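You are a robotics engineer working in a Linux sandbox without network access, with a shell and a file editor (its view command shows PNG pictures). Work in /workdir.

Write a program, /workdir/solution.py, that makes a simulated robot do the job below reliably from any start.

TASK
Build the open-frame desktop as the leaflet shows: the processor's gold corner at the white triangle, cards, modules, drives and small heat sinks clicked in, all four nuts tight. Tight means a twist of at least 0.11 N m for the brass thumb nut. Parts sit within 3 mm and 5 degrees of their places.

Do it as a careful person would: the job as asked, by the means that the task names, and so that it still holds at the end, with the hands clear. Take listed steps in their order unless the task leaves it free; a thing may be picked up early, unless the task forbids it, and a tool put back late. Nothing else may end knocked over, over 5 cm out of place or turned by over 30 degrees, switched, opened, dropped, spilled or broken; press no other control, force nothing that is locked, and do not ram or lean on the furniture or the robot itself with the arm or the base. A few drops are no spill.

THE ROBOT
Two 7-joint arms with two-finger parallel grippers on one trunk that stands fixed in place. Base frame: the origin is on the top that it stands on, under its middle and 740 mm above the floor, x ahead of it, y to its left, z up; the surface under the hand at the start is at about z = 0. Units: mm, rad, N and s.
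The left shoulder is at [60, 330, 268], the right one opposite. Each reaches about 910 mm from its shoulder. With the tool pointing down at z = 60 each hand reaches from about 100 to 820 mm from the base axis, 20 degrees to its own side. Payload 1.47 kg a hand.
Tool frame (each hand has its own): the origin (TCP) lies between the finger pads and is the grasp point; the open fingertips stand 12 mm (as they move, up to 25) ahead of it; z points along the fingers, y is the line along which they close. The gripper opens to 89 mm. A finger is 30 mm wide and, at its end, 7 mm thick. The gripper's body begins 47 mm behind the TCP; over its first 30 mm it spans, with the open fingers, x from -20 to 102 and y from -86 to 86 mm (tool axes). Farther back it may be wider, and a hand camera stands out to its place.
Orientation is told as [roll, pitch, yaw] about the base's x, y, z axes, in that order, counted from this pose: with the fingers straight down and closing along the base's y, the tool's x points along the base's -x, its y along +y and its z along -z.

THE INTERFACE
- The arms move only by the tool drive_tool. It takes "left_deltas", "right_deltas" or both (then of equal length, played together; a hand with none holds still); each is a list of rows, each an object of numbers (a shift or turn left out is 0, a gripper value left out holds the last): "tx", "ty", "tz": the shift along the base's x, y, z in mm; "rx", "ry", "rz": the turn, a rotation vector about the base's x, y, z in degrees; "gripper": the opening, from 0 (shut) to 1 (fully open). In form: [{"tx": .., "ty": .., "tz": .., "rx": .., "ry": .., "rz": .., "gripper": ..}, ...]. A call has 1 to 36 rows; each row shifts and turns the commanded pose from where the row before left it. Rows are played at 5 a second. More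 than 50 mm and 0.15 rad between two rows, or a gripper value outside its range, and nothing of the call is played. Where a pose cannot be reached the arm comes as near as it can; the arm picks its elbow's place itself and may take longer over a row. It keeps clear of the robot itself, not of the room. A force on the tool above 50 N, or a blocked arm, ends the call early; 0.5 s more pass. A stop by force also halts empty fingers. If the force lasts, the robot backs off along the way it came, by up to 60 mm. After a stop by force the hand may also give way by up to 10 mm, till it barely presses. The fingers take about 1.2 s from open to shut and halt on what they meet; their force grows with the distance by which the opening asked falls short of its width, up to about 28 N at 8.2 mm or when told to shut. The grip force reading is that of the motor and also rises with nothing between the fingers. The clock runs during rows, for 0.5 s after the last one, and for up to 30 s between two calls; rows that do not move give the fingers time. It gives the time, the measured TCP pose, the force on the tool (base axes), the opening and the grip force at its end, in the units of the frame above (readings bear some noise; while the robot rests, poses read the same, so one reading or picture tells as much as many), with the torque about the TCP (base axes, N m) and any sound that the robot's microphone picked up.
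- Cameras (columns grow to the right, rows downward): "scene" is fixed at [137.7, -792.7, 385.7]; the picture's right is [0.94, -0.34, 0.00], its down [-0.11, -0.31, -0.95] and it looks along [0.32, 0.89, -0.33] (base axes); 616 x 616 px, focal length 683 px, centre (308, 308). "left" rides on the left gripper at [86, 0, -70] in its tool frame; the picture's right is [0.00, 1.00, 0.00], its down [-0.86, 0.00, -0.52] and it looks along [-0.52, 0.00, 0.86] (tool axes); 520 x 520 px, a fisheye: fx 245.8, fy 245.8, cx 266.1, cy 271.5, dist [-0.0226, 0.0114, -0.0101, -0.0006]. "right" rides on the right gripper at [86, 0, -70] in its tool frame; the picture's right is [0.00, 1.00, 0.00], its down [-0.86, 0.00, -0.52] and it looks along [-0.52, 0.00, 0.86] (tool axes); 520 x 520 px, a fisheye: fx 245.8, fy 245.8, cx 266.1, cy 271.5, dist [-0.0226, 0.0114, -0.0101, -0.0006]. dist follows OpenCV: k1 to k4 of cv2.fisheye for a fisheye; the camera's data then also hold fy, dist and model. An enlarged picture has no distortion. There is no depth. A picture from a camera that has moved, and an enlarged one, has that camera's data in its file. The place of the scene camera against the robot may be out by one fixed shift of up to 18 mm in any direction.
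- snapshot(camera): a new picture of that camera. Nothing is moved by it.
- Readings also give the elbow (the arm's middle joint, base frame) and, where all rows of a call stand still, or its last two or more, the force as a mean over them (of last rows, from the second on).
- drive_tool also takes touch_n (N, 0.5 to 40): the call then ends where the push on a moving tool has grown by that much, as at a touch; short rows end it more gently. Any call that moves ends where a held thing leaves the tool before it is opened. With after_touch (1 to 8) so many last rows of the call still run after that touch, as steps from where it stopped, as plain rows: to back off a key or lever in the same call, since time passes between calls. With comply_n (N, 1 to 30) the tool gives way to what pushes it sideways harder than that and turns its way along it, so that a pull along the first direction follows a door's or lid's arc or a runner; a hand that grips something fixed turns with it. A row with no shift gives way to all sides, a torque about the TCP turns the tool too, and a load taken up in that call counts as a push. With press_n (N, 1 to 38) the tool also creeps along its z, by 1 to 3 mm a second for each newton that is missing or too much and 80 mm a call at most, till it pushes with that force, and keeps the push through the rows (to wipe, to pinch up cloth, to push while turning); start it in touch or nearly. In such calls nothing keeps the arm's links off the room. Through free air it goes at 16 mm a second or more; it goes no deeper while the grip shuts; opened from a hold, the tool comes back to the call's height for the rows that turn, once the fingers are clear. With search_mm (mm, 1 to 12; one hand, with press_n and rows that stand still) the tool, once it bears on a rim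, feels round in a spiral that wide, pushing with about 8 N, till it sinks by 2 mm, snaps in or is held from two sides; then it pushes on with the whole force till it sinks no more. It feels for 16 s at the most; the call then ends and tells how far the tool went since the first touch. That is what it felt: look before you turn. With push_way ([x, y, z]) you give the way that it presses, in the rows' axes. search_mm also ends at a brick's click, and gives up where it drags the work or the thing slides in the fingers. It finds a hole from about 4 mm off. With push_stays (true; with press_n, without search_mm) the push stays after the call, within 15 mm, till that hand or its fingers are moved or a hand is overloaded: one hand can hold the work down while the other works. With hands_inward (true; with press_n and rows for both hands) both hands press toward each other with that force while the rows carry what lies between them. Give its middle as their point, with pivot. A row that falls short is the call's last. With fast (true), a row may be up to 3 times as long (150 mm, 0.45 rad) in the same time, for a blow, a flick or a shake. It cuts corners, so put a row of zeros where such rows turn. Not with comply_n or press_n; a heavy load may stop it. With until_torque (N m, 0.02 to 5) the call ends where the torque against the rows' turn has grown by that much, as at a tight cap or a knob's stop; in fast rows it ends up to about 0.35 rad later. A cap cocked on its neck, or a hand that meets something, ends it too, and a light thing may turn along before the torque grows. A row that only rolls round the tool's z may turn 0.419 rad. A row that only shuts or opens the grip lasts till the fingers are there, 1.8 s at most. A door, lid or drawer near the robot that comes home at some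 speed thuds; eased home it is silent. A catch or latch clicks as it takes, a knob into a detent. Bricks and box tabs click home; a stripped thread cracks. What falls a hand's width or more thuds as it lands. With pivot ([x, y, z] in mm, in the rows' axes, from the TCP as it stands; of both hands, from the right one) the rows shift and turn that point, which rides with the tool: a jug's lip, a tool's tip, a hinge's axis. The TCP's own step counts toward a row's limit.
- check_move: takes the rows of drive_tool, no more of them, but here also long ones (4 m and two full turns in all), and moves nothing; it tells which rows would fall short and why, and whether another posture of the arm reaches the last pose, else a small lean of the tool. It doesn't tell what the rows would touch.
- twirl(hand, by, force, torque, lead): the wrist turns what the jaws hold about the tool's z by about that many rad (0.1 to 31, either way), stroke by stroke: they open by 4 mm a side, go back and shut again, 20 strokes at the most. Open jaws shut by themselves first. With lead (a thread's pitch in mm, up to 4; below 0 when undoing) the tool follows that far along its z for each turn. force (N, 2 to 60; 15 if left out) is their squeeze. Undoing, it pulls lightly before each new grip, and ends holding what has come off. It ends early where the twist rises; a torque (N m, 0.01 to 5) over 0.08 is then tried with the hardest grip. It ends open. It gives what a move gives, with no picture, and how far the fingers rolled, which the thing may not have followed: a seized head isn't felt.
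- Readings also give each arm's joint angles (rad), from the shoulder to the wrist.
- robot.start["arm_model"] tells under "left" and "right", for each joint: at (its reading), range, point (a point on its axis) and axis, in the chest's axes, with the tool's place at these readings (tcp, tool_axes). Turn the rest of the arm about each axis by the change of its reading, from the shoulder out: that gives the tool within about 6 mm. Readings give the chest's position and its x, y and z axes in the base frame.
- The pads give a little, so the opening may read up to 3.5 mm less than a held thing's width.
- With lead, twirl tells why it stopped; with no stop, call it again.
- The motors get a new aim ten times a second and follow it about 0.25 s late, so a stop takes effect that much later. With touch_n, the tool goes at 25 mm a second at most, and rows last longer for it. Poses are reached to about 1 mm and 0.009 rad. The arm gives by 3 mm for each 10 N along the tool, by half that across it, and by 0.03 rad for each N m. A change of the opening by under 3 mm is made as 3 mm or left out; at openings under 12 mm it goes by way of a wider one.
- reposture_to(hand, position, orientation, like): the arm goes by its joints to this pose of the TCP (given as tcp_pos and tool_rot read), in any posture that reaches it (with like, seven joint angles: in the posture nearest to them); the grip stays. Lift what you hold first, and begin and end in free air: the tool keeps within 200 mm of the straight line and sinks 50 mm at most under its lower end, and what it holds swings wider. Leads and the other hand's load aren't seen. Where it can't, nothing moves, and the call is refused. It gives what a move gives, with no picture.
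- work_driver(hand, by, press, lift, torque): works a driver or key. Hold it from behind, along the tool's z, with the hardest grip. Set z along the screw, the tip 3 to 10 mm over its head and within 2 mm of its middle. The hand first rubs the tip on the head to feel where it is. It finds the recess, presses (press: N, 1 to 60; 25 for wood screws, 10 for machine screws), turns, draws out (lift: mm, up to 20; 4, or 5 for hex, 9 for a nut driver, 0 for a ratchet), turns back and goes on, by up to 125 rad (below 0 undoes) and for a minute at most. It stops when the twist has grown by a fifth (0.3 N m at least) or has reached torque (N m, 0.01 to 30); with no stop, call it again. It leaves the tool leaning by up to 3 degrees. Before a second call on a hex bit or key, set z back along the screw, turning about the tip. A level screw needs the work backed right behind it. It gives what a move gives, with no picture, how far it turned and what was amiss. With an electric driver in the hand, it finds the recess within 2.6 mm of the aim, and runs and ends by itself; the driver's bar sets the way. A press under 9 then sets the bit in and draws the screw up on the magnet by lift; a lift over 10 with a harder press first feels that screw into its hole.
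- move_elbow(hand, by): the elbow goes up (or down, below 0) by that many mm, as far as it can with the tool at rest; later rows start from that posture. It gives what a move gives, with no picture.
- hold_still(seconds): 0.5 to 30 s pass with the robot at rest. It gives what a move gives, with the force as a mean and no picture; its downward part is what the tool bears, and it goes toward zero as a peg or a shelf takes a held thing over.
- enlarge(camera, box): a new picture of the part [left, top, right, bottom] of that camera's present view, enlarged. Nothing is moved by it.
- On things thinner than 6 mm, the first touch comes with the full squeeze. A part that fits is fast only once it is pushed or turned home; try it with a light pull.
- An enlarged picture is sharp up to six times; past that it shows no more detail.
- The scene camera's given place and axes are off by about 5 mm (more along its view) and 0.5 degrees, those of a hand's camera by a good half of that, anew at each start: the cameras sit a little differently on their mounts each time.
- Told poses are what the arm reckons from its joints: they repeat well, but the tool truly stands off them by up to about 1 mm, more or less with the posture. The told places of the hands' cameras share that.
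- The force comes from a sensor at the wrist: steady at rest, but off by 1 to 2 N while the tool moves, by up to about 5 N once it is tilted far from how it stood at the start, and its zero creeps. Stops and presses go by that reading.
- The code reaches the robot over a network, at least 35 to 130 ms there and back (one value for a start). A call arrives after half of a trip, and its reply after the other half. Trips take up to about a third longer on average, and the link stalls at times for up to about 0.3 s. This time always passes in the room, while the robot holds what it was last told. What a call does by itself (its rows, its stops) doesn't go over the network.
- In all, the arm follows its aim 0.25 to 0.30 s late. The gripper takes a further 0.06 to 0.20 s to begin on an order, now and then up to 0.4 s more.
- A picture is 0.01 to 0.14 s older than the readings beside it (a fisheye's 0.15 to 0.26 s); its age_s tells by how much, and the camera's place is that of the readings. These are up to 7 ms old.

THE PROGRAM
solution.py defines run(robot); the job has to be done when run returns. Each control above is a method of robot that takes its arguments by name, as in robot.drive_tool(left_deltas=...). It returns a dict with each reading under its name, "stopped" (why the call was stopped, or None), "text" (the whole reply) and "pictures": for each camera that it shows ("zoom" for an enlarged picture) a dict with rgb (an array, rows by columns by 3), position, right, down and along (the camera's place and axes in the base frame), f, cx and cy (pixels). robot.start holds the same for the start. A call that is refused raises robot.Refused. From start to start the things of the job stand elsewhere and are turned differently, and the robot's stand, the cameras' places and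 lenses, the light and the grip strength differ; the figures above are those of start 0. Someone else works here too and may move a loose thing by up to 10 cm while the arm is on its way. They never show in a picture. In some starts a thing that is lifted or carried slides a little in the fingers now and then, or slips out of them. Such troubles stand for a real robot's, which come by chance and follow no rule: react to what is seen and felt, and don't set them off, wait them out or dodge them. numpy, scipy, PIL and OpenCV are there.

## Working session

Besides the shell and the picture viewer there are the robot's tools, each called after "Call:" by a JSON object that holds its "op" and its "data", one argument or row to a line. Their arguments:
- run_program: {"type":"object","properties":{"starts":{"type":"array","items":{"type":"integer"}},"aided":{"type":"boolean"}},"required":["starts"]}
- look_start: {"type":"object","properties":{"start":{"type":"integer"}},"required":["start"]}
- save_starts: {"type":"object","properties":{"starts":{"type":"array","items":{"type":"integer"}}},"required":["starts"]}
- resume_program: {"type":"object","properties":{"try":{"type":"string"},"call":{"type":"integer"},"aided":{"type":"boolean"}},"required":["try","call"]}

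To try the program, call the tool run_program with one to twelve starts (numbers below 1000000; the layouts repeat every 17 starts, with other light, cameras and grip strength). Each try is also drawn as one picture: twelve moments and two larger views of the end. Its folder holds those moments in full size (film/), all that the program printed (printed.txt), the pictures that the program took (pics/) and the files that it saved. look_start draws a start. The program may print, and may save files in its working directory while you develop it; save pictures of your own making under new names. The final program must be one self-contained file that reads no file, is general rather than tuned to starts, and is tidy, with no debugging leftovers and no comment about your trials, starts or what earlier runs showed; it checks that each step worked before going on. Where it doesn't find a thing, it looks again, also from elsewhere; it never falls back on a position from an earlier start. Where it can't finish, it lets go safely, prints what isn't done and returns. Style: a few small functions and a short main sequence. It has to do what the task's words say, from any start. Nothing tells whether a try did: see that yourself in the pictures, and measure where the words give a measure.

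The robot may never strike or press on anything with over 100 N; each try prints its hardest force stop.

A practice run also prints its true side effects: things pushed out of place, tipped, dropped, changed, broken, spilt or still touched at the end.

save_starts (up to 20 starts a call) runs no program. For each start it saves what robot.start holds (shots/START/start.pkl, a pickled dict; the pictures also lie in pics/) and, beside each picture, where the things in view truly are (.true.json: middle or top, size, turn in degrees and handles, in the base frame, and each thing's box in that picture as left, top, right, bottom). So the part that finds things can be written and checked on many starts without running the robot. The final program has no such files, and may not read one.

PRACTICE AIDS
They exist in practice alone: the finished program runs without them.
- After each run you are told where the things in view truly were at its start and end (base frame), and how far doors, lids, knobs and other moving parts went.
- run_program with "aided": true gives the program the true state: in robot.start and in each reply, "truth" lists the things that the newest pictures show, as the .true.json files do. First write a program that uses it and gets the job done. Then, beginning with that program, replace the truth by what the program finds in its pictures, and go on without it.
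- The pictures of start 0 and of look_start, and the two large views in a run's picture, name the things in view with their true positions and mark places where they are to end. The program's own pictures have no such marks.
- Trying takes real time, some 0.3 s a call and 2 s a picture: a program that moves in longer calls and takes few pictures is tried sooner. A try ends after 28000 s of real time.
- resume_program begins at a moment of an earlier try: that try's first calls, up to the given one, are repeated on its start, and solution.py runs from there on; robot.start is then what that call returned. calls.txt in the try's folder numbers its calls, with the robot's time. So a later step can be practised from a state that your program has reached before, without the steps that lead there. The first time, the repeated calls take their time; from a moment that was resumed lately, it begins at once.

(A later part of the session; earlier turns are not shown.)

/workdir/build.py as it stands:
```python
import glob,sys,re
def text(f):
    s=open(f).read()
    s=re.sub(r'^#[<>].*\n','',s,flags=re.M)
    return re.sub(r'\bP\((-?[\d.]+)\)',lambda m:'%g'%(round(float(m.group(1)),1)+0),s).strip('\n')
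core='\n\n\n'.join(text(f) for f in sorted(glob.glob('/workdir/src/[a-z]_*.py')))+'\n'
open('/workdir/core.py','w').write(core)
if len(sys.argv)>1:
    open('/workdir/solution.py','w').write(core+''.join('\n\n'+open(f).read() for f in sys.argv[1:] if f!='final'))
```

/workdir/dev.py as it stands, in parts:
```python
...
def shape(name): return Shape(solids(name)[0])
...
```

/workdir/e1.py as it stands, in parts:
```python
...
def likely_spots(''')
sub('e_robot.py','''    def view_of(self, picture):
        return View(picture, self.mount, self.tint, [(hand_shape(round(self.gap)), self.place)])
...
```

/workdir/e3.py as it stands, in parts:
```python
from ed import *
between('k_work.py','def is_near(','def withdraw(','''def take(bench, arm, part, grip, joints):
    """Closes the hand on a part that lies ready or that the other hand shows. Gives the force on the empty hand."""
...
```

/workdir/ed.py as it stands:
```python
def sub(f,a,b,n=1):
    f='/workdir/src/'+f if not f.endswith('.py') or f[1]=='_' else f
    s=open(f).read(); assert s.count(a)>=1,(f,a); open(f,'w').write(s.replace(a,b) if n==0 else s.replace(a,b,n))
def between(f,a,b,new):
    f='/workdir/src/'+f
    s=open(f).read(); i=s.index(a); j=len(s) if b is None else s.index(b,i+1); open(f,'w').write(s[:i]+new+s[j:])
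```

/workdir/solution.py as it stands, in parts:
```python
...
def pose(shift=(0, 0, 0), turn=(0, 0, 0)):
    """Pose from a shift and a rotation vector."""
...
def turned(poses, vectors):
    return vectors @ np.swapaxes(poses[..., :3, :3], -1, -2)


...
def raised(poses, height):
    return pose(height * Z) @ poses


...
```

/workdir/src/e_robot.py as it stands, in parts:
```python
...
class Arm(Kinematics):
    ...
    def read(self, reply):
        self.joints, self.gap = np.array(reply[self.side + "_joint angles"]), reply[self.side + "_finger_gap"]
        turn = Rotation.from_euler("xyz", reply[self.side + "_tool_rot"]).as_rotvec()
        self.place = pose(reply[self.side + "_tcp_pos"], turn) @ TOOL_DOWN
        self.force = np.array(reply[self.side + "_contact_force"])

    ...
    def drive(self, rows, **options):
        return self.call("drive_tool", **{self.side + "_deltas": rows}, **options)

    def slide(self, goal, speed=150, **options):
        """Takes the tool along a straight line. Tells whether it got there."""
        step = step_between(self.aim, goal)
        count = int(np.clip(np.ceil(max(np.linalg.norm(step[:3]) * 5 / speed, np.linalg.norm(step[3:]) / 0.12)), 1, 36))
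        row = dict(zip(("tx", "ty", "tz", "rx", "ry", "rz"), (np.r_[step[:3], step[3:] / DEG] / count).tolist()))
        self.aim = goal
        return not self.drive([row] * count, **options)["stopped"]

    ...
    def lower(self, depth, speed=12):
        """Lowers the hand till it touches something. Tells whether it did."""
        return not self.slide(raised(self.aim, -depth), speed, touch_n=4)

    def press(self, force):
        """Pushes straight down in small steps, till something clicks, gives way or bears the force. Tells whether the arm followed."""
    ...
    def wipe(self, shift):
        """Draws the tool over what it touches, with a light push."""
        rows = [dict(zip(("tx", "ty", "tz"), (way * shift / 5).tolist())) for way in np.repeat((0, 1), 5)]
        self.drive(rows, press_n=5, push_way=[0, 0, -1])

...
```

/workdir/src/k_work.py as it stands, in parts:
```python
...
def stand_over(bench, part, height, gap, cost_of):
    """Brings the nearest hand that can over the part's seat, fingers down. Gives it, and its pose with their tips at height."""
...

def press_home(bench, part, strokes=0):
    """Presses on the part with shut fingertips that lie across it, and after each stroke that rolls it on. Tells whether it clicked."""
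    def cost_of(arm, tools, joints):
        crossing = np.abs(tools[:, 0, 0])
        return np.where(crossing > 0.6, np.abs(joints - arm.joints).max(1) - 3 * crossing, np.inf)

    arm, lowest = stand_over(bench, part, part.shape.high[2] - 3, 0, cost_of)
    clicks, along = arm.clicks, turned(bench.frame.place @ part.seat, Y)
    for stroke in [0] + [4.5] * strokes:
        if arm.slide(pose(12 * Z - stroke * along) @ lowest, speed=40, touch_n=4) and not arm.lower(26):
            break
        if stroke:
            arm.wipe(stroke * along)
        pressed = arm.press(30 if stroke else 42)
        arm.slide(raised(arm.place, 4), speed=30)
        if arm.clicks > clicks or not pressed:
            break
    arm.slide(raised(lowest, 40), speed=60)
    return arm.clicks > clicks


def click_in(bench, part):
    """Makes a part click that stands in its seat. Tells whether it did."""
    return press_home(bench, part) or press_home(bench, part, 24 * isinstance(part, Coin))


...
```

Call:
{"op": "run_program", "data": {
  "starts": [104,107,110,115],
  "aided": true
}}

```text
start 104: the program ran to its end; ended at 911 s after 659 calls; force stops 0; side effects: none; picture: runs/035_start104/film.png
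truly, at the start (base frame, mm): computer frame middle [375.0, 140.0, 40.0], turned -90.0 degrees; processor middle [449.0, -175.0, 20.0], turned -84.0 degrees; processor cooler middle [323.0, -92.0, 13.0], turned 160.0 degrees; cooler fan middle [309.0, -223.0, 8.0], turned -89.0 degrees; network card middle [256.0, 507.0, 44.0], turned -101.0 degrees; graphics card middle [352.0, 459.0, 11.0], turned 16.0 degrees; memory stick middle [224.0, 417.0, 26.0], turned -101.0 degrees; memory stick middle [216.0, 373.0, 26.0], turned -101.0 degrees; teal disk drive middle [548.0, -297.0, 61.0], turned -84.0 degrees; orange disk drive middle [503.0, -302.0, 61.0], turned -84.0 degrees; purple disk drive middle [459.0, -307.0, 61.0], turned -84.0 degrees; power module middle [525.0, -222.0, 29.0], turned -84.0 degrees; flash module middle [525.0, -177.0, 30.0], turned -84.0 degrees; coin cell middle [519.0, -132.0, 18.0], turned -84.0 degrees; chipset heat sink middle [117.0, -242.0, 7.0], turned -120.0 degrees; regulator heat sink middle [367.0, -346.0, 8.0], turned 148.0 degrees
truly, at the end (base frame, mm): computer frame middle [375.0, 140.0, 40.0], turned -90.0 degrees; processor middle [449.0, -176.0, 20.0], turned -84.0 degrees; processor cooler middle [323.0, -92.0, 13.0], turned 160.0 degrees; cooler fan middle [309.0, -223.0, 8.0], turned -89.0 degrees; network card middle [256.0, 507.0, 44.0], turned -101.0 degrees; graphics card middle [352.0, 459.0, 11.0], turned 16.0 degrees; memory stick middle [224.0, 417.0, 26.0], turned -101.0 degrees; memory stick middle [216.0, 373.0, 26.0], turned -101.0 degrees; teal disk drive middle [548.0, -297.0, 61.0], turned -84.0 degrees; orange disk drive middle [503.0, -302.0, 61.0], turned -84.0 degrees; purple disk drive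 middle [459.0, -307.0, 61.0], turned -84.0 degrees; power module middle [525.0, -223.0, 29.0], turned -84.0 degrees; flash module middle [525.0, -178.0, 30.0], turned -84.0 degrees; coin cell middle [289.0, 282.0, 34.0], turned -90.0 degrees; chipset heat sink middle [117.0, -242.0, 7.0], turned -120.0 degrees; regulator heat sink middle [367.0, -346.0, 8.0], turned 148.0 degrees
rolled (42, [521.0, -133.0, 18.0])
coin cell: the coin cell is not home
coin cell: the fingers missed the coin cell
FAILED coin cell
True (171, [289.0, 282.0, 34.0]) [286.9 282.1  38.8]

start 107: the program ran to its end; ended at 392 s after 265 calls; force stops 0; side effects: none; picture: runs/035_start107/film.png
truly, at the start (base frame, mm): computer frame middle [296.0, 230.0, 40.0], turned -87.0 degrees; processor middle [447.0, -81.0, 20.0], turned -87.0 degrees; processor cooler middle [336.0, -149.0, 13.0], turned -86.0 degrees; cooler fan middle [133.0, -199.0, 8.0], turned 121.0 degrees; network card middle [470.0, 629.0, 44.0], turned -90.0 degrees; graphics card middle [454.0, 582.0, 44.0], turned -91.0 degrees; memory stick middle [455.0, 535.0, 26.0], turned -90.0 degrees; memory stick middle [455.0, 491.0, 26.0], turned -90.0 degrees; teal disk drive middle [540.0, -208.0, 61.0], turned -87.0 degrees; orange disk drive middle [495.0, -210.0, 61.0], turned -87.0 degrees; purple disk drive middle [450.0, -213.0, 61.0], turned -87.0 degrees; power module middle [576.0, -150.0, 10.0], turned 43.0 degrees; flash module middle [522.0, -87.0, 30.0], turned -87.0 degrees; coin cell middle [519.0, -42.0, 18.0], turned -87.0 degrees; chipset heat sink middle [249.0, -253.0, 7.0], turned 57.0 degrees; regulator heat sink middle [369.0, -252.0, 8.0], turned -147.0 degrees
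truly, at the end (base frame, mm): computer frame middle [296.0, 230.0, 40.0], turned -87.0 degrees; processor middle [448.0, -81.0, 20.0], turned -87.0 degrees; processor cooler middle [336.0, -149.0, 13.0], turned -86.0 degrees; cooler fan middle [133.0, -199.0, 8.0], turned 121.0 degrees; network card middle [470.0, 629.0, 44.0], turned -90.0 degrees; graphics card middle [454.0, 582.0, 44.0], turned -91.0 degrees; memory stick middle [455.0, 535.0, 26.0], turned -90.0 degrees; memory stick middle [455.0, 491.0, 26.0], turned -90.0 degrees; teal disk drive middle [540.0, -208.0, 61.0], turned -87.0 degrees; orange disk drive middle [495.0, -210.0, 61.0], turned -87.0 degrees; purple disk drive middle [450.0, -213.0, 61.0], turned -87.0 degrees; power module middle [577.0, -151.0, 10.0], turned 43.0 degrees; flash module middle [524.0, -87.0, 30.0], turned -87.0 degrees; coin cell middle [202.0, 368.0, 33.0], turned -87.0 degrees; chipset heat sink middle [249.0, -253.0, 7.0], turned 57.0 degrees; regulator heat sink middle [369.0, -252.0, 8.0], turned -147.0 degrees
rolled (59, [520.0, -42.0, 18.0])
True (7, [202.0, 368.0, 33.0]) [200.8 366.5  33.7]

start 110: the program ran to its end; ended at 946 s after 664 calls; force stops 0; side effects: none; picture: runs/035_start110/film.png
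truly, at the start (base frame, mm): computer frame middle [376.0, 218.0, 40.0], turned -93.0 degrees; processor middle [505.0, -57.0, 20.0], turned -101.0 degrees; processor cooler middle [128.0, -163.0, 13.0], turned -44.0 degrees; cooler fan middle [136.0, 76.0, 8.0], turned 162.0 degrees; network card middle [138.0, 582.0, 13.0], turned 118.0 degrees; graphics card middle [239.0, 561.0, 44.0], turned -62.0 degrees; memory stick middle [263.0, 520.0, 26.0], turned -62.0 degrees; memory stick middle [284.0, 481.0, 26.0], turned -62.0 degrees; teal disk drive middle [563.0, -203.0, 61.0], turned -101.0 degrees; orange disk drive middle [519.0, -195.0, 61.0], turned -101.0 degrees; purple disk drive middle [474.0, -186.0, 61.0], turned -101.0 degrees; power module middle [563.0, -125.0, 29.0], turned -101.0 degrees; flash module middle [577.0, -82.0, 30.0], turned -101.0 degrees; chipset heat sink middle [397.0, -201.0, 7.0], turned 23.0 degrees; regulator heat sink middle [268.0, -181.0, 8.0], turned 108.0 degrees; brass thumb nut middle [127.0, -10.0, 6.0], turned -107.0 degrees
truly, at the end (base frame, mm): computer frame middle [376.0, 218.0, 40.0], turned -93.0 degrees; processor middle [506.0, -57.0, 20.0], turned -101.0 degrees; processor cooler middle [128.0, -163.0, 13.0], turned -44.0 degrees; cooler fan middle [136.0, 76.0, 8.0], turned 162.0 degrees; network card middle [138.0, 582.0, 13.0], turned 118.0 degrees; graphics card middle [239.0, 561.0, 44.0], turned -62.0 degrees; memory stick middle [263.0, 520.0, 26.0], turned -62.0 degrees; memory stick middle [284.0, 481.0, 26.0], turned -62.0 degrees; teal disk drive middle [563.0, -204.0, 61.0], turned -101.0 degrees; orange disk drive middle [519.0, -195.0, 61.0], turned -101.0 degrees; purple disk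 drive middle [475.0, -186.0, 61.0], turned -101.0 degrees; power module middle [563.0, -125.0, 29.0], turned -101.0 degrees; flash module middle [577.0, -82.0, 30.0], turned -101.0 degrees; coin cell middle [297.0, 364.0, 34.0], turned 87.0 degrees; chipset heat sink middle [397.0, -201.0, 7.0], turned 23.0 degrees; regulator heat sink middle [268.0, -181.0, 8.0], turned 108.0 degrees
rolled (37, [585.0, -37.0, 18.0])
coin cell: the coin cell is not home
coin cell: the fingers missed the coin cell
FAILED coin cell
True (137, [297.0, 364.0, 34.0]) [297.2 364.2  31.9]

start 115: the program ran to its end; ended at 896 s after 654 calls; force stops 0; side effects: none; picture: runs/035_start115/film.png
truly, at the start (base frame, mm): computer frame middle [310.0, 138.0, 40.0], turned 86.0 degrees; processor middle [451.0, -178.0, 20.0], turned -78.0 degrees; processor cooler middle [176.0, -115.0, 13.0], turned 41.0 degrees; cooler fan middle [330.0, -200.0, 8.0], turned -95.0 degrees; network card middle [393.0, 555.0, 11.0], turned 90.0 degrees; graphics card middle [343.0, 457.0, 44.0], turned -90.0 degrees; memory stick middle [345.0, 409.0, 26.0], turned -90.0 degrees; memory stick middle [345.0, 365.0, 26.0], turned -90.0 degrees; teal disk drive middle [561.0, -290.0, 61.0], turned -78.0 degrees; orange disk drive middle [517.0, -299.0, 61.0], turned -78.0 degrees; purple disk drive middle [473.0, -308.0, 61.0], turned -78.0 degrees; power module middle [579.0, -197.0, 9.0], turned 12.0 degrees; flash module middle [526.0, -173.0, 30.0], turned -78.0 degrees; coin cell middle [516.0, -129.0, 18.0], turned -78.0 degrees; chipset heat sink middle [152.0, -294.0, 7.0], turned -36.0 degrees; regulator heat sink middle [217.0, -319.0, 8.0], turned 96.0 degrees
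truly, at the end (base frame, mm): computer frame middle [310.0, 138.0, 40.0], turned 86.0 degrees; processor middle [451.0, -177.0, 20.0], turned -78.0 degrees; processor cooler middle [176.0, -115.0, 13.0], turned 41.0 degrees; cooler fan middle [330.0, -200.0, 8.0], turned -95.0 degrees; network card middle [393.0, 555.0, 11.0], turned 90.0 degrees; graphics card middle [343.0, 457.0, 44.0], turned -90.0 degrees; memory stick middle [345.0, 409.0, 26.0], turned -90.0 degrees; memory stick middle [345.0, 365.0, 26.0], turned -90.0 degrees; teal disk drive middle [561.0, -289.0, 61.0], turned -78.0 degrees; orange disk drive middle [517.0, -298.0, 61.0], turned -78.0 degrees; purple disk drive middle [473.0, -307.0, 61.0], turned -78.0 degrees; power module middle [580.0, -196.0, 9.0], turned 12.0 degrees; flash module middle [526.0, -172.0, 30.0], turned -78.0 degrees; coin cell middle [388.0, -10.0, 34.0], turned -94.0 degrees; chipset heat sink middle [152.0, -294.0, 7.0], turned -36.0 degrees; regulator heat sink middle [217.0, -319.0, 8.0], turned 96.0 degrees
rolled (45, [517.0, -127.0, 18.0])
coin cell: the coin cell is not home
coin cell: the fingers missed the coin cell
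FAILED coin cell
True (153, [388.0, -10.0, 34.0]) [ 519.5 -104.3   13.8]
```

```bash
cd /workdir; for s in 104 107 110 115; do echo "## $s"; grep -E "^TILT|PRESSED|SAY|snap" runs/035_start$s/dev.txt | sed -E 's/^TILT \(([0-9]+|None),.*/\1/' | cut -c1-60 | tr '\n' ' '; echo; done; sed -n '/PRESSED/,$p' runs/035_start115/dev.txt | grep -v hold_ | cut -c1-200 | head -60
```

```text
## 104
SAY rolled (42, [521.0, -133.0, 18.0]) press_home PRESSED False (17.5s) 52 55 58 64 67 70 72 78 99 102 104 105 105 109 117 123 123 125 136 152 154 155 158 170 press_home PRESSED False (344.6s) SAY coin cell: the coin cell is not home SAY coin cell: the fingers missed the coin cell SAY True (171, [289.0, 282.0, 34.0]) [286.9 282.1  38.8] 
## 107
SAY rolled (59, [520.0, -42.0, 18.0]) press_home PRESSED False (26.8s) 27 16   242 t364 drive r 11x{tz: -26.0} {touch_n: 4} -> [197.4, 36 7 press_home PRESSED True (100.1s) SAY True (7, [202.0, 368.0, 33.0]) [200.8 366.5  33.7] 
## 110
SAY rolled (37, [585.0, -37.0, 18.0]) press_home PRESSED False (16.1s) 50 57 69 78 92 101 107 109 109 120 125 131 154 158 165 172 178 174 162 157 149 146 142 139 press_home PRESSED False (340.9s) SAY coin cell: the coin cell is not home SAY coin cell: the fingers missed the coin cell SAY True (137, [297.0, 364.0, 34.0]) [297.2 364.2  31.9] 
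## 115
SAY rolled (45, [517.0, -127.0, 18.0]) press_home PRESSED False (21.2s) 50 52 70 71 75 69 73 73 84 94 103 111 121 131 128 126 128 138 149 156 160 162 161 163 press_home PRESSED False (445.5s) SAY coin cell: the coin cell is not home SAY coin cell: the fingers missed the coin cell SAY True (153, [388.0, -10.0, 34.0]) [ 519.5 -104.3   13.8] 
press_home PRESSED False (21.2s)
  164 t275 drive r 1x{gripper: 0.0} {} -> [386.0, -8.3, 105.2] F [-0.1, -0.1, 0.0] g 0.0 
  165 t276 repos r  {hand: right} -> [387.0, -9.0, 106.3] F [0.0, -0.1, 0.0] g 0.0 
  fit check_frame #167 q0.39 d [-0.25, -0.07, 0.17] [0.1, 0.0, 0.0] f722 err 
  168 t279 drive r 4x{tx: -0.16, ty: -0.07, tz: -28.01, rx: 0.05, ry: 0.03, rz: 0.03} {touch_n: 4} -> [386.9, -8.5, 78.2] F [0.1, 0.0, -0.1] g 0.0 
  169 t281 drive r 11x{tz: -26.0} {touch_n: 4} -> [387.9, -8.2, 67.4] F [0.1, 0.1, 0.6] g 0.0 {'stopped': ' the force on the tool changed by as much as was asked;'}
  170 t282 drive r 1x{tz: -2.0} {} -> [387.2, -7.9, 67.4] F [0.3, -0.2, 3.6] g 0.0 
  171 t283 drive r 1x{tx: 0.51, ty: -0.24, tz: -2.75} {} -> [388.2, -7.1, 67.3] F [-0.5, -0.3, 8.8] g 0.0 
  172 t284 drive r 1x{tx: -0.27, ty: -0.81, tz: -4.0} {} -> [389.5, -7.1, 67.0] F [-1.4, -2.0, 15.6] g 0.0 
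  173 t284 drive r 1x{tx: -1.0, ty: -0.98, tz: -4.0} {} -> [389.4, -7.1, 67.0] F [-2.2, -3.2, 21.0] g 0.0 
  174 t285 drive r 1x{tx: -1.0, ty: -1.0, tz: -4.0} {} -> [389.9, -7.2, 67.0] F [-2.0, -2.5, 26.9] g 0.0 
  175 t286 drive r 1x{tx: -1.0, ty: -0.96, tz: -4.0} {} -> [389.9, -7.3, 66.9] F [-4.2, -4.5, 35.0] g 0.0 
  176 t287 drive r 1x{tx: -1.0, ty: -1.0, tz: -3.04} {} -> [389.8, -7.3, 66.9] F [-4.0, -5.5, 40.1] g 0.0 
  177 t288 drive r 1x{tx: -1.0, ty: -1.0, tz: -1.0} {} -> [389.7, -7.4, 66.9] F [-3.1, -3.1, 40.2] g 0.0 
  178 t289 drive r 1x{tx: -1.0, ty: -0.88, tz: -0.96} {} -> [389.7, -7.5, 66.9] F [-1.6, -2.9, 41.0] g 0.0 
  179 t290 drive r 1x{tx: -1.0, ty: -0.79, tz: -0.64} {} -> [389.6, -7.5, 66.9] F [-1.3, -1.9, 42.0] g 0.0 
  180 t292 drive r 5x{tx: 8.46, ty: 8.36, tz: 25.89, rx: 1.4, ry: -1.48} {} -> [388.3, -7.4, 67.7] F [-0.1, -0.5, 2.5] g 0.0 
  181 t293 drive r 1x{tx: -1.3, ty: 0.1, tz: 4.8, rx: 0.09, ry: 0.13} {} -> [386.7, -7.6, 70.5] F [0.0, -0.1, 0.0] g 0.0 
  182 t294 drive r 1x{tx: 2.64, ty: -1.24, tz: 5.97, rx: -1.48, ry: 1.37, rz: -0.15} {touch_n: 4} -> [389.9, -8.9, 77.6] F [0.0, -0.2, -0.2] g 0.0 
  183 t296 drive r 11x{tz: -26.0} {touch_n: 4} -> [389.9, -8.9, 67.5] F [0.1, -0.1, 0.7] g 0.0 {'stopped': ' the force on the tool changed by as much as was asked;'}
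  184 t299 drive r 10x{} {press_n: 5, push_way: [0, 0, -1]} -> [386.9, -7.3, 67.4] F [2.1, -0.7, 4.8] g 0.0 
TILT (50, [387.0, -9.0, 34.0])
  186 t300 drive r 1x{tz: -2.0} {} -> [386.9, -7.3, 67.2] F [0.3, -0.8, 8.8] g 0.0 
  187 t301 drive r 1x{tx: -0.18, ty: -0.01, tz: -3.0} {} -> [387.0, -7.2, 67.1] F [-1.3, -3.4, 14.9] g 0.0 
  188 t302 drive r 1x{tx: -0.41, ty: -0.34, tz: -4.0} {} -> [387.3, -7.2, 67.0] F [-3.6, -6.6, 23.3] g 0.0 
  189 t303 drive r 1x{tx: -0.85, ty: -0.66, tz: -4.0} {} -> [388.6, -6.9, 66.7] F [-2.5, -7.8, 29.1] g 0.0 
  190 t304 drive r 1x{tx: -1.0, ty: -0.99, tz: -2.28} {} -> [388.6, -7.0, 66.7] F [-2.2, -5.6, 31.6] g 0.0 
  191 t304 drive r 1x{tx: -1.0, ty: -0.7, tz: -1.28} {} -> [388.6, -7.0, 66.7] F [-1.5, -6.8, 33.5] g 0.0 
  192 t306 drive r 3x{tx: 5.14, ty: 3.0, tz: 15.86, rx: 0.3, ry: -0.35, rz: -0.06} {} -> [387.8, -6.7, 67.1] F [-0.2, -1.6, 7.5] g 0.0 
  193 t307 drive r 1x{tx: -0.8, ty: 0.3, tz: 4.4, rx: -0.04, ry: 0.52, rz: 0.0} {} -> [385.6, -7.2, 67.7] F [0.2, -0.2, 0.9] g 0.0 
  194 t308 drive r 1x{tx: 3.14, ty: -1.94, tz: 6.57, rx: -0.46, ry: 0.34, rz: 0.29} {touch_n: 4} -> [389.1, -9.6, 74.8] F [0.1, 0.1, -0.2] g 0.0 
  195 t310 drive r 11x{tz: -26.0} {touch_n: 4} -> [389.9, -8.9, 67.5] F [-0.2, -0.1, 0.6] g 0.0 {'stopped': ' the force on the tool changed by as much as was asked;'}
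  196 t312 drive r 10x{} {press_n: 5, push_way: [0, 0, -1]} -> [386.9, -8.2, 67.3] F [2.2, -0.9, 4.9] g 0.0 
TILT (52, [387.0, -9.0, 34.0])
  198 t313 drive r 1x{tz: -2.0} {} -> [386.9, -8.1, 67.2] F [1.8, -1.0, 8.1] g 0.0 
  199 t314 drive r 1x{tx: -0.04, ty: -0.08, tz: -2.8} {} -> [386.9, -8.0, 67.1] F [-0.7, -3.3, 14.6] g 0.0 
  200 t315 drive r 1x{tx: -0.29, ty: -0.38, tz: -4.0} {} -> [387.2, -7.9, 66.9] F [-3.6, -6.5, 23.1] g 0.0 
  201 t316 drive r 1x{tx: -0.79, ty: -0.77, tz: -4.0} {} -> [387.6, -7.9, 67.0] F [-3.8, -6.7, 30.5] g 0.0 
  202 t317 drive r 1x{tx: -1.0, ty: -0.79, tz: -1.76} {} -> [387.8, -8.0, 66.9] F [-1.9, -6.1, 30.7] g 0.0 
  203 t318 drive r 1x{tx: -1.0, ty: -0.66, tz: -1.68} {} -> [387.9, -8.0, 66.9] F [-2.6, -6.0, 33.9] g 0.0 
  204 t319 drive r 3x{tx: 4.12, ty: 2.88, tz: 15.84, rx: 0.62, ry: -0.46, rz: -0.23} {} -> [386.9, -8.1, 67.3] F [0.1, -0.7, 6.0] g 0.0 
  205 t320 drive r 1x{tx: -1.0, ty: -0.1, tz: 4.4, rx: 0.11, ry: 0.02, rz: -0.17} {} -> [384.3, -9.3, 68.2] F [0.0, 0.1, -0.2] g 0.0 
  206 t321 drive r 1x{tx: 4.04, ty: -0.54, tz: 6.37, rx: -0.45, ry: 0.29, rz: 0.28} {touch_n: 4} -> [388.7, -9.7, 74.9] F [0.7, -0.3, -0.2] g 0.0 
  207 t323 drive r 11x{tz: -26.0} {touch_n: 4} -> [388.8, -8.7, 67.8] F [0.2, -0.3, 0.0] g 0.0 {'stopped': ' the force on the tool changed by as much as was asked;'}
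  208 t325 drive r 10x{} {press_n: 5, push_way: [0, 0, -1]} -> [385.9, -8.6, 67.4] F [0.9, -0.3, 3.9] g 0.0 
TILT (70, [387.0, -9.0, 34.0])
  210 t326 drive r 1x{tz: -2.0} {} -> [386.0, -7.9, 67.4] F [0.5, -0.6, 9.1] g 0.0 
  211 t327 drive r 1x{tx: -0.11, ty: -0.52, tz: -3.3} {} -> [387.1, -7.8, 67.1] F [0.3, -1.7, 13.7] g 0.0 
  212 t328 drive r 1x{tx: -0.9, ty: -0.7, tz: -4.0} {} -> [387.6, -7.9, 67.1] F [0.2, -3.2, 21.2] g 0.0 
  213 t329 drive r 1x{tx: -1.0, ty: -0.78, tz: -4.0} {} -> [387.8, -7.8, 66.9] F [-1.1, -5.2, 28.6] g 0.0 
  214 t330 drive r 1x{tx: -1.0, ty: -1.0, tz: -2.12} {} -> [387.7, -7.9, 66.9] F [-0.7, -5.5, 31.8] g 0.0 
  215 t331 drive r 1x{tx: -1.0, ty: -1.0, tz: -0.84} {} -> [387.6, -7.9, 66.9] F [0.7, -2.8, 31.3] g 0.0 
  216 t332 drive r 1x{tx: -1.0, ty: -0.74, tz: -1.04} {} -> [387.5, -8.0, 66.9] F [2.5, -2.2, 32.1] g 0.0 
  217 t333 drive r 1x{tx: -0.96, ty: -0.61, tz: -0.72} {} -> [387.4, -8.0, 66.9] F [2.6, -1.4, 33.3] g 0.0 
  218 t334 drive r 4x{tx: 7.47, ty: 5.95, tz: 17.52, rx: 0.95, ry: -1.34, rz: 0.1} {} -> [386.6, -8.0, 67.3] F [0.3, -0.7, 6.1] g 0.0 
  219 t336 drive r 1x{tx: -0.8, tz: 4.4, rx: -0.04, ry: -0.42, rz: 0.11} {} -> [385.2, -7.3, 69.4] F [0.2, -0.1, 0.2] g 0.0 
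  220 t337 drive r 1x{tx: 4.34, ty: -0.64, tz: 6.37, rx: -1.12, ry: 1.32, rz: 0.13} {touch_n: 4} -> [389.5, -8.4, 75.7] F [0.2, -0.4, -0.3] g 0.0 
  221 t339 drive r 11x{tz: -26.0} {touch_n: 4} -> [390.3, -8.2, 67.5] F [-0.1, 0.2, 0.7] g 0.0 {'stopped': ' the force on the tool changed by as much as was asked;'}
  222 t341 drive r 10x{} {press_n: 5, push_way: [0, 0, -1]} -> [386.4, -7.5, 67.5] F [1.7, -0.5, 3.2] g 0.0 
TILT (71, [387.0, -9.0, 34.0])
```

```bash
cd /workdir && python3 - <<'E'
from ed import sub, between
between('k_work.py','def press_home(bench, part, strokes=0):','def click_in(','''def press_home(bench, part, strokes=0):
    """Presses on the part with shut fingertips that lie across it, and after each stroke that rolls it on. Tells whether it clicked."""
    def cost_of(arm, tools, joints):
        slant = np.abs(np.abs(tools[:, 0, 0]) - (0.5 if strokes else 1))
        return np.where(slant < 0.4, np.abs(joints - arm.joints).max(1) + 3 * slant, np.inf)

    arm, lowest = stand_over(bench, part, part.shape.high[2] - 3, 0, cost_of)
    clicks, along = arm.clicks, turned(bench.frame.place @ part.seat, Y)
    for stroke in [0] + [8] * strokes:
        if arm.slide(pose(12 * Z - 0.6 * stroke * along) @ lowest, speed=40, touch_n=4) and not arm.lower(26):
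            break
        if stroke:
            arm.wipe(stroke * along)
        followed = arm.press(30 if stroke else 42)
        if arm.clicks > clicks or not followed:
            break
        arm.slide(raised(arm.aim, 8), speed=30)
    arm.slide(raised(lowest, 40), speed=60)
    return arm.clicks > clicks


''')
sub('e_robot.py','for way in np.repeat((0, 1), 5)]\n        self.drive(rows, press_n=5,','for way in np.repeat((0, 1), 5)]\n        self.drive(rows, press_n=4,')
E
python3 build.py exp_coin2.py && python3 -c "import ast;ast.parse(open('/workdir/solution.py').read())"
```

```text
(no output)
```

Call:
{"op": "run_program", "data": {
  "starts": [104,113,110,115],
  "aided": true
}}

```text
start 104: the program ran to its end; ended at 415 s after 288 calls; force stops 0; side effects: none; picture: runs/036_start104/film.png
truly, at the start (base frame, mm): computer frame middle [375.0, 140.0, 40.0], turned -90.0 degrees; processor middle [449.0, -175.0, 20.0], turned -84.0 degrees; processor cooler middle [323.0, -92.0, 13.0], turned 160.0 degrees; cooler fan middle [309.0, -223.0, 8.0], turned -89.0 degrees; network card middle [256.0, 507.0, 44.0], turned -101.0 degrees; graphics card middle [352.0, 459.0, 11.0], turned 16.0 degrees; memory stick middle [224.0, 417.0, 26.0], turned -101.0 degrees; memory stick middle [216.0, 373.0, 26.0], turned -101.0 degrees; teal disk drive middle [548.0, -297.0, 61.0], turned -84.0 degrees; orange disk drive middle [503.0, -302.0, 61.0], turned -84.0 degrees; purple disk drive middle [459.0, -307.0, 61.0], turned -84.0 degrees; power module middle [525.0, -222.0, 29.0], turned -84.0 degrees; flash module middle [525.0, -177.0, 30.0], turned -84.0 degrees; coin cell middle [519.0, -132.0, 18.0], turned -84.0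 degrees; chipset heat sink middle [117.0, -242.0, 7.0], turned -120.0 degrees; regulator heat sink middle [367.0, -346.0, 8.0], turned 148.0 degrees
truly, at the end (base frame, mm): computer frame middle [375.0, 140.0, 40.0], turned -90.0 degrees; processor middle [451.0, -175.0, 20.0], turned -84.0 degrees; processor cooler middle [323.0, -92.0, 13.0], turned 160.0 degrees; cooler fan middle [309.0, -223.0, 8.0], turned -89.0 degrees; network card middle [256.0, 507.0, 44.0], turned -101.0 degrees; graphics card middle [352.0, 459.0, 11.0], turned 16.0 degrees; memory stick middle [224.0, 417.0, 26.0], turned -101.0 degrees; memory stick middle [216.0, 373.0, 26.0], turned -101.0 degrees; teal disk drive middle [549.0, -298.0, 61.0], turned -84.0 degrees; orange disk drive middle [504.0, -302.0, 61.0], turned -84.0 degrees; purple disk drive middle [459.0, -307.0, 61.0], turned -84.0 degrees; power module middle [526.0, -223.0, 29.0], turned -84.0 degrees; flash module middle [526.0, -177.0, 30.0], turned -84.0 degrees; coin cell middle [289.0, 283.0, 33.0], turned -90.0 degrees; chipset heat sink middle [117.0, -242.0, 7.0], turned -120.0 degrees; regulator heat sink middle [367.0, -346.0, 8.0], turned 148.0 degrees
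rolled (43, [521.0, -133.0, 18.0])
True (10, [289.0, 283.0, 33.0]) [286.9 282.5  34.1]

start 113: the program ran to its end; ended at 839 s after 664 calls; force stops 0; side effects: none; picture: runs/036_start113/film.png
truly, at the start (base frame, mm): computer frame middle [304.0, 192.0, 40.0], turned -87.0 degrees; processor middle [462.0, -116.0, 20.0], turned -111.0 degrees; processor cooler middle [96.0, -193.0, 13.0], turned 101.0 degrees; cooler fan middle [288.0, -96.0, 8.0], turned -54.0 degrees; network card middle [354.0, 571.0, 13.0], turned 22.0 degrees; graphics card middle [261.0, 520.0, 44.0], turned -95.0 degrees; memory stick middle [258.0, 472.0, 26.0], turned -95.0 degrees; memory stick middle [254.0, 429.0, 26.0], turned -95.0 degrees; teal disk drive middle [495.0, -270.0, 61.0], turned -111.0 degrees; orange disk drive middle [453.0, -254.0, 61.0], turned -111.0 degrees; purple disk drive middle [411.0, -238.0, 61.0], turned -111.0 degrees; power module middle [508.0, -192.0, 29.0], turned -111.0 degrees; flash module middle [529.0, -152.0, 30.0], turned -111.0 degrees; coin cell middle [544.0, -110.0, 18.0], turned -111.0 degrees; chipset heat sink middle [136.0, -268.0, 7.0], turned -62.0 degrees; regulator heat sink middle [323.0, -267.0, 11.0], turned -71.0 degrees
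truly, at the end (base frame, mm): computer frame middle [304.0, 192.0, 40.0], turned -87.0 degrees; processor middle [461.0, -116.0, 20.0], turned -111.0 degrees; processor cooler middle [96.0, -193.0, 13.0], turned 101.0 degrees; cooler fan middle [288.0, -96.0, 8.0], turned -54.0 degrees; network card middle [354.0, 571.0, 13.0], turned 22.0 degrees; graphics card middle [261.0, 520.0, 44.0], turned -95.0 degrees; memory stick middle [258.0, 472.0, 26.0], turned -95.0 degrees; memory stick middle [254.0, 429.0, 26.0], turned -95.0 degrees; teal disk drive middle [494.0, -270.0, 61.0], turned -111.0 degrees; orange disk drive middle [452.0, -254.0, 61.0], turned -111.0 degrees; purple disk drive middle [410.0, -238.0, 61.0], turned -111.0 degrees; power module middle [507.0, -193.0, 29.0], turned -111.0 degrees; flash module middle [528.0, -152.0, 30.0], turned -111.0 degrees; coin cell middle [210.0, 329.0, 34.0], turned -87.0 degrees; chipset heat sink middle [136.0, -268.0, 7.0], turned -62.0 degrees; regulator heat sink middle [323.0, -267.0, 11.0], turned -71.0 degrees
rolled (45, [543.0, -110.0, 18.0])
coin cell: the coin cell is not home
FAILED coin cell
True (117, [210.0, 329.0, 34.0]) [ 540.4 -103.3    9.6]

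start 110: the program crashed; ended at 245 s after 141 calls; force stops 0; side effects: none; picture: runs/036_start110/film.png
truly, at the start (base frame, mm): computer frame middle [376.0, 218.0, 40.0], turned -93.0 degrees; processor middle [505.0, -57.0, 20.0], turned -101.0 degrees; processor cooler middle [128.0, -163.0, 13.0], turned -44.0 degrees; cooler fan middle [136.0, 76.0, 8.0], turned 162.0 degrees; network card middle [138.0, 582.0, 13.0], turned 118.0 degrees; graphics card middle [239.0, 561.0, 44.0], turned -62.0 degrees; memory stick middle [263.0, 520.0, 26.0], turned -62.0 degrees; memory stick middle [284.0, 481.0, 26.0], turned -62.0 degrees; teal disk drive middle [563.0, -203.0, 61.0], turned -101.0 degrees; orange disk drive middle [519.0, -195.0, 61.0], turned -101.0 degrees; purple disk drive middle [474.0, -186.0, 61.0], turned -101.0 degrees; power module middle [563.0, -125.0, 29.0], turned -101.0 degrees; flash module middle [577.0, -82.0, 30.0], turned -101.0 degrees; chipset heat sink middle [397.0, -201.0, 7.0], turned 23.0 degrees; regulator heat sink middle [268.0, -181.0, 8.0], turned 108.0 degrees; brass thumb nut middle [127.0, -10.0, 6.0], turned -107.0 degrees
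truly, at the end (base frame, mm): computer frame middle [376.0, 218.0, 40.0], turned -93.0 degrees; processor middle [507.0, -57.0, 20.0], turned -102.0 degrees; processor cooler middle [128.0, -163.0, 13.0], turned -44.0 degrees; cooler fan middle [136.0, 76.0, 8.0], turned 162.0 degrees; network card middle [138.0, 582.0, 13.0], turned 118.0 degrees; graphics card middle [239.0, 561.0, 44.0], turned -62.0 degrees; memory stick middle [263.0, 520.0, 26.0], turned -62.0 degrees; memory stick middle [284.0, 481.0, 26.0], turned -62.0 degrees; teal disk drive middle [564.0, -204.0, 61.0], turned -102.0 degrees; orange disk drive middle [520.0, -195.0, 61.0], turned -102.0 degrees; purple disk drive middle [476.0, -185.0, 61.0], turned -102.0 degrees; power module middle [566.0, -126.0, 29.0], turned -103.0 degrees; flash module middle [580.0, -83.0, 30.0], turned -102.0 degrees; coin cell middle [591.0, -39.0, 18.0], turned -102.0 degrees; chipset heat sink middle [397.0, -201.0, 7.0], turned 23.0 degrees; regulator heat sink middle [268.0, -181.0, 8.0], turned 108.0 degrees
rolled (34, [591.0, -39.0, 18.0])
Traceback (most recent call last):
  File "solution.py", line 2286, in run
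    arm.held=coin; arm.slide(raised(arm.place,60),speed=40)
                   ~~~~~~~~~^^^^^^^^^^^^^^^^^^^^^^^^^^^^^^^
  File "solution.py", line 1010, in slide
    return not self.drive([row] * count, **options)["stopped"]
               ~~~~~~~~~~^^^^^^^^^^^^^^^^^^^^^^^^^^
  File "solution.py", line 1002, in drive
    return self.call("drive_tool", **{self.side + "_deltas": rows}, **options)
           ~~~~~~~~~^^^^^^^^^^^^^^^^^^^^^^^^^^^^^^^^^^^^^^^^^^^^^^^^^^^^^^^^^^
  File "solution.py", line 907, in call
    raise Slip(f"the {arm.lose().name} slipped out of the fingers")
<run_path>.Slip: the coin cell slipped out of the fingers

start 115: the program ran to its end; ended at 333 s after 220 calls; force stops 0; side effects: none; picture: runs/036_start115/film.png
truly, at the start (base frame, mm): computer frame middle [310.0, 138.0, 40.0], turned 86.0 degrees; processor middle [451.0, -178.0, 20.0], turned -78.0 degrees; processor cooler middle [176.0, -115.0, 13.0], turned 41.0 degrees; cooler fan middle [330.0, -200.0, 8.0], turned -95.0 degrees; network card middle [393.0, 555.0, 11.0], turned 90.0 degrees; graphics card middle [343.0, 457.0, 44.0], turned -90.0 degrees; memory stick middle [345.0, 409.0, 26.0], turned -90.0 degrees; memory stick middle [345.0, 365.0, 26.0], turned -90.0 degrees; teal disk drive middle [561.0, -290.0, 61.0], turned -78.0 degrees; orange disk drive middle [517.0, -299.0, 61.0], turned -78.0 degrees; purple disk drive middle [473.0, -308.0, 61.0], turned -78.0 degrees; power module middle [579.0, -197.0, 9.0], turned 12.0 degrees; flash module middle [526.0, -173.0, 30.0], turned -78.0 degrees; coin cell middle [516.0, -129.0, 18.0], turned -78.0 degrees; chipset heat sink middle [152.0, -294.0, 7.0], turned -36.0 degrees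; regulator heat sink middle [217.0, -319.0, 8.0], turned 96.0 degrees
truly, at the end (base frame, mm): computer frame middle [310.0, 138.0, 40.0], turned 86.0 degrees; processor middle [450.0, -178.0, 20.0], turned -78.0 degrees; processor cooler middle [176.0, -115.0, 13.0], turned 41.0 degrees; cooler fan middle [330.0, -200.0, 8.0], turned -95.0 degrees; network card middle [393.0, 555.0, 11.0], turned 90.0 degrees; graphics card middle [343.0, 457.0, 44.0], turned -90.0 degrees; memory stick middle [345.0, 409.0, 26.0], turned -90.0 degrees; memory stick middle [345.0, 365.0, 26.0], turned -90.0 degrees; teal disk drive middle [560.0, -289.0, 61.0], turned -78.0 degrees; orange disk drive middle [516.0, -298.0, 61.0], turned -78.0 degrees; purple disk drive middle [472.0, -308.0, 61.0], turned -78.0 degrees; power module middle [579.0, -196.0, 9.0], turned 12.0 degrees; flash module middle [525.0, -172.0, 30.0], turned -78.0 degrees; coin cell middle [389.0, -9.0, 34.0], turned -94.0 degrees; chipset heat sink middle [152.0, -294.0, 7.0], turned -36.0 degrees; regulator heat sink middle [217.0, -319.0, 8.0], turned 96.0 degrees
rolled (23, [515.0, -128.0, 18.0])
True (8, [389.0, -9.0, 34.0]) [386.1  -8.   32.9]
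```

```bash
cd /workdir; for s in 104 113 115; do echo "## $s"; grep -E "^TILT|PRESSED|SAY|snap" runs/036_start$s/dev.txt | sed -E 's/^TILT \(([0-9]+|None),.*/\1/' | cut -c1-60 | tr '\n' ' '; echo; done; sed -n '/PRESSED/,$p' runs/036_start113/dev.txt | grep -v hold_ | cut -c1-200 | sed -n 18,62p; tail -12 runs/036_start110/dev.txt | cut -c1-200
```

```text
## 104
SAY rolled (43, [521.0, -133.0, 18.0]) press_home PRESSED False (16.0s) 27 27 24 23 22 22 20 19 18   275 t402 drive l 11x{tz: -26.0} {touch_n: 4} -> [282.2, 28 5 press_home PRESSED True (146.1s) SAY True (10, [289.0, 283.0, 33.0]) [286.9 282.5  34.1] 
## 113
SAY rolled (45, [543.0, -110.0, 18.0]) press_home PRESSED False (26.7s) 64 66 81 85 101 111 118 120 121 128 137 148 157 171 173 175 171 168 152 149 136 133 122 114 press_home PRESSED False (501.2s) SAY coin cell: the coin cell is not home SAY True (117, [210.0, 329.0, 34.0]) [ 540.4 -103.3    9.6] 
## 115
SAY rolled (23, [515.0, -128.0, 18.0]) press_home PRESSED False (20.5s) 23 19   206 t321 drive r 10x{} {press_n: 4, push_way: [0, 0, -1]}  4 press_home PRESSED True (74.3s) SAY True (8, [389.0, -9.0, 34.0]) [386.1  -8.   32.9] 
  199 t311 drive r 1x{tx: -0.08, ty: -1.0, tz: -1.08} {} -> [207.3, 329.9, 67.3] F [-0.6, -6.8, 41.6] g 0.0 
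  200 t313 drive r 7x{tx: 2.41, ty: 10.15, tz: 34.82, rx: 2.03, ry: -0.6, rz: -0.1} {} -> [207.2, 328.5, 68.1] F [0.0, -0.1, 0.9] g 0.0 
  201 t314 drive r 2x{tz: 8.0} {} -> [207.3, 329.0, 76.3] F [0.5, -0.1, -0.1] g 0.0 
  202 t314 drive r 1x{tx: -4.31, ty: -1.03, tz: 2.04, rx: -2.13, ry: 0.55, rz: 0.02} {touch_n: 4} -> [202.8, 328.4, 78.3] F [0.4, 0.1, -0.6] g 0.0 
  203 t317 drive r 11x{tz: -26.0} {touch_n: 4} -> [202.8, 328.2, 68.0] F [0.0, 0.0, 0.4] g 0.0 {'stopped': ' the force on the tool changed by as much as was asked;'}
  204 t319 drive r 10x{} {press_n: 4, push_way: [0, 0, -1]} -> [209.2, 329.5, 67.7] F [-1.6, -0.3, 4.3] g 0.0 
TILT (64, [210.0, 330.0, 34.0])
  206 t320 drive r 1x{tz: -2.0} {} -> [209.5, 329.8, 67.6] F [-2.0, -1.6, 7.0] g 0.0 
  207 t321 drive r 1x{tx: -0.25, ty: -0.34, tz: -2.67} {} -> [209.8, 330.4, 67.7] F [-1.7, -2.8, 10.8] g 0.0 
  208 t322 drive r 1x{tx: -0.43, ty: -0.88, tz: -3.62} {} -> [209.8, 330.3, 67.6] F [-1.9, -3.6, 14.4] g 0.0 
  209 t323 drive r 1x{tx: -0.45, ty: -0.89, tz: -4.0} {} -> [209.8, 330.2, 67.5] F [-1.9, -6.0, 19.8] g 0.0 
  210 t324 drive r 1x{tx: -0.45, ty: -1.0, tz: -4.0} {} -> [209.7, 330.1, 67.4] F [-2.0, -5.7, 24.0] g 0.0 
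  211 t324 drive r 1x{tx: -0.39, ty: -0.96, tz: -4.0} {} -> [209.7, 330.1, 67.4] F [-1.8, -8.1, 29.3] g 0.0 
  212 t325 drive r 1x{tx: -0.37, ty: -1.0, tz: -2.0} {} -> [209.7, 330.0, 67.4] F [-1.6, -7.0, 31.0] g 0.0 
  213 t326 drive r 1x{tx: -0.35, ty: -1.0, tz: -1.32} {} -> [209.7, 329.9, 67.4] F [-0.9, -6.5, 31.8] g 0.0 
  214 t327 drive r 1x{tx: -0.28, ty: -0.9, tz: -1.0} {} -> [209.7, 329.9, 67.3] F [-1.5, -5.7, 33.3] g 0.0 
  215 t328 drive r 5x{tx: 3.47, ty: 7.37, tz: 24.22, rx: 1.41, ry: -0.39, rz: -0.28} {} -> [209.8, 330.1, 67.7] F [-2.5, -1.6, 6.1] g 0.0 
  216 t330 drive r 2x{tz: 8.0} {} -> [211.4, 328.6, 71.7] F [0.3, -0.1, -0.5] g 0.0 
  217 t330 drive r 1x{tx: -6.71, ty: -1.03, tz: 2.04, rx: -1.65, ry: 0.24, rz: 0.21} {touch_n: 4} -> [205.4, 327.9, 73.7] F [0.3, -0.4, -0.1] g 0.0 
  218 t332 drive r 11x{tz: -26.0} {touch_n: 4} -> [204.8, 329.0, 67.9] F [0.2, -0.4, 0.9] g 0.0 {'stopped': ' the force on the tool changed by as much as was asked;'}
  219 t335 drive r 10x{} {press_n: 4, push_way: [0, 0, -1]} -> [211.4, 330.0, 67.8] F [-1.8, -0.1, 4.5] g 0.0 
TILT (66, [210.0, 330.0, 34.0])
  221 t336 drive r 1x{tz: -2.0} {} -> [211.4, 330.0, 67.7] F [-1.8, -0.4, 6.8] g 0.0 
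  222 t337 drive r 1x{ty: -0.03, tz: -2.58} {} -> [211.4, 330.5, 67.6] F [-2.2, -2.2, 11.0] g 0.0 
  223 t338 drive r 1x{tx: -0.04, ty: -0.56, tz: -3.62} {} -> [211.7, 330.7, 67.5] F [-2.6, -3.3, 14.6] g 0.0 
  224 t338 drive r 1x{tx: -0.29, ty: -0.81, tz: -4.0} {} -> [211.7, 330.8, 67.4] F [-3.0, -4.6, 19.8] g 0.0 
  225 t339 drive r 1x{tx: -0.33, ty: -1.0, tz: -4.0} {} -> [211.7, 330.8, 67.4] F [-2.6, -7.4, 25.4] g 0.0 
  226 t340 drive r 1x{tx: -0.29, ty: -1.0, tz: -3.64} {} -> [211.7, 330.7, 67.3] F [-2.8, -8.0, 29.9] g 0.0 
  227 t341 drive r 1x{tx: -0.31, ty: -1.0, tz: -1.84} {} -> [211.6, 330.6, 67.3] F [-2.0, -7.0, 30.6] g 0.0 
  228 t342 drive r 1x{tx: -0.16, ty: -1.0, tz: -1.56} {} -> [211.6, 330.5, 67.3] F [-1.8, -5.2, 31.8] g 0.0 
  229 t343 drive r 1x{tx: -0.14, ty: -0.86, tz: -1.08} {} -> [211.6, 330.5, 67.3] F [-2.3, -4.3, 32.8] g 0.0 
  230 t343 drive r 1x{tx: -0.19, ty: -0.77, tz: -0.68} {} -> [211.6, 330.4, 67.3] F [-1.7, -3.6, 33.8] g 0.0 
  231 t345 drive r 5x{tx: 1.95, ty: 7.43, tz: 24.5, rx: 1.66, ry: -0.37, rz: -0.1} {} -> [211.7, 330.2, 67.8] F [-1.6, -0.1, 5.5] g 0.0 
  232 t346 drive r 2x{tz: 8.0} {} -> [213.6, 329.2, 72.1] F [0.2, 0.0, -0.5] g 0.0 
  233 t347 drive r 2x{tx: -8.61, ty: -1.53, tz: 2.04, rx: -1.47, ry: 0.5, rz: 0.38} {touch_n: 4} -> [204.6, 327.3, 73.7] F [0.1, -0.3, 0.0] g 0.0 
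  234 t349 drive r 11x{tz: -26.0} {touch_n: 4} -> [204.9, 327.8, 68.1] F [0.4, -0.1, 0.5] g 0.0 {'stopped': ' the force on the tool changed by as much as was asked;'}
  235 t352 drive r 10x{} {press_n: 4, push_way: [0, 0, -1]} -> [211.1, 328.9, 67.9] F [-1.3, -0.2, 4.0] g 0.0 
TILT (81, [210.0, 330.0, 34.0])
  237 t353 drive r 1x{tz: -2.0} {} -> [211.3, 329.4, 67.8] F [-1.1, -0.4, 6.2] g 0.0 
  238 t353 drive r 1x{tx: -0.12, ty: -0.37, tz: -2.55} {} -> [211.5, 329.6, 67.7] F [-1.5, -2.2, 9.5] g 0.0 
  239 t354 drive r 1x{tx: -0.3, ty: -0.69, tz: -3.38} {} -> [211.5, 329.5, 67.6] F [-1.5, -2.7, 12.9] g 0.0 
  240 t355 drive r 1x{tx: -0.3, ty: -0.67, tz: -4.0} {} -> [211.5, 329.4, 67.5] F [-1.1, -4.9, 17.9] g 0.0 
  241 t356 drive r 1x{tx: -0.26, ty: -0.82, tz: -4.0} {} -> [211.5, 329.5, 67.5] F [-2.0, -9.2, 24.1] g 0.0 
  242 t357 drive r 1x{tx: -0.35, ty: -1.0, tz: -3.96} {} -> [211.4, 329.3, 67.4] F [-2.0, -9.3, 28.6] g 0.0 
  243 t358 drive r 1x{tx: -0.28, ty: -1.0, tz: -2.16} {} -> [211.4, 329.2, 67.4] F [-1.8, -8.1, 30.4] g 0.0 
  130 t233 drive l 1x{gripper: 0.12} {} -> [571.0, -34.6, 49.7] F [-0.9, 0.6, 0.6] g 10.9 
  131 t234 drive l 1x{tx: 3.16, ty: -0.81, tz: 0.01, rx: 1.37, ry: 6.37, rz: 0.18} {} -> [574.1, -34.9, 49.9] F [-1.0, -0.2, 0.7] g 10.9 
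  132 t235 drive l 1x{gripper: 0.0} {} -> [573.9, -35.3, 50.8] F [-1.3, -0.4, 2.0] g 0.0 
  133 t236 drive l 1x{gripper: 0.12} {} -> [573.9, -35.3, 49.6] F [-1.2, -0.3, 0.1] g 10.9 
  134 t237 drive l 1x{tx: 3.6, ty: -0.71, tz: 0.79, rx: 1.26, ry: 6.38} {} -> [577.9, -35.7, 51.0] F [-0.7, 0.5, 0.6] g 10.9 
  135 t238 drive l 1x{gripper: 0.0} {} -> [577.6, -35.7, 50.5] F [-0.5, 0.2, 0.5] g 0.0 {'stopped': ' the held thing left the tool; the commanded pose is no'}
  136 t239 drive l 2x{tx: -7.02, ty: 0.98, tz: -1.79, rx: -2.58, ry: -12.73, rz: -0.25} {} -> [572.0, -34.6, 49.6] F [-0.6, 0.2, 0.3] g 0.0 
  137 t240 drive l 1x{gripper: 0.12} {} -> [570.1, -34.9, 48.6] F [-0.8, 0.3, 0.1] g 10.9 
  138 t241 drive l 1x{tx: 3.49, ty: -0.69, tz: 1.2, rx: 1.26, ry: 6.38} {} -> [573.6, -35.0, 49.4] F [-1.0, 0.5, 0.4] g 10.9 
  139 t243 drive l 1x{gripper: 0.0} {} -> [574.1, -35.0, 49.8] F [-0.5, -0.1, 0.6] g 0.0 
SAY rolled (34, [591.0, -39.0, 18.0])
  141 t245 drive l 8x{tx: 0.04, ty: 0.41, tz: 59.89, rx: -0.14, ry: 0.05} {} -> [574.1, -35.1, 110.0] F [-0.8, -0.1, 0.3] g 0.0 
```

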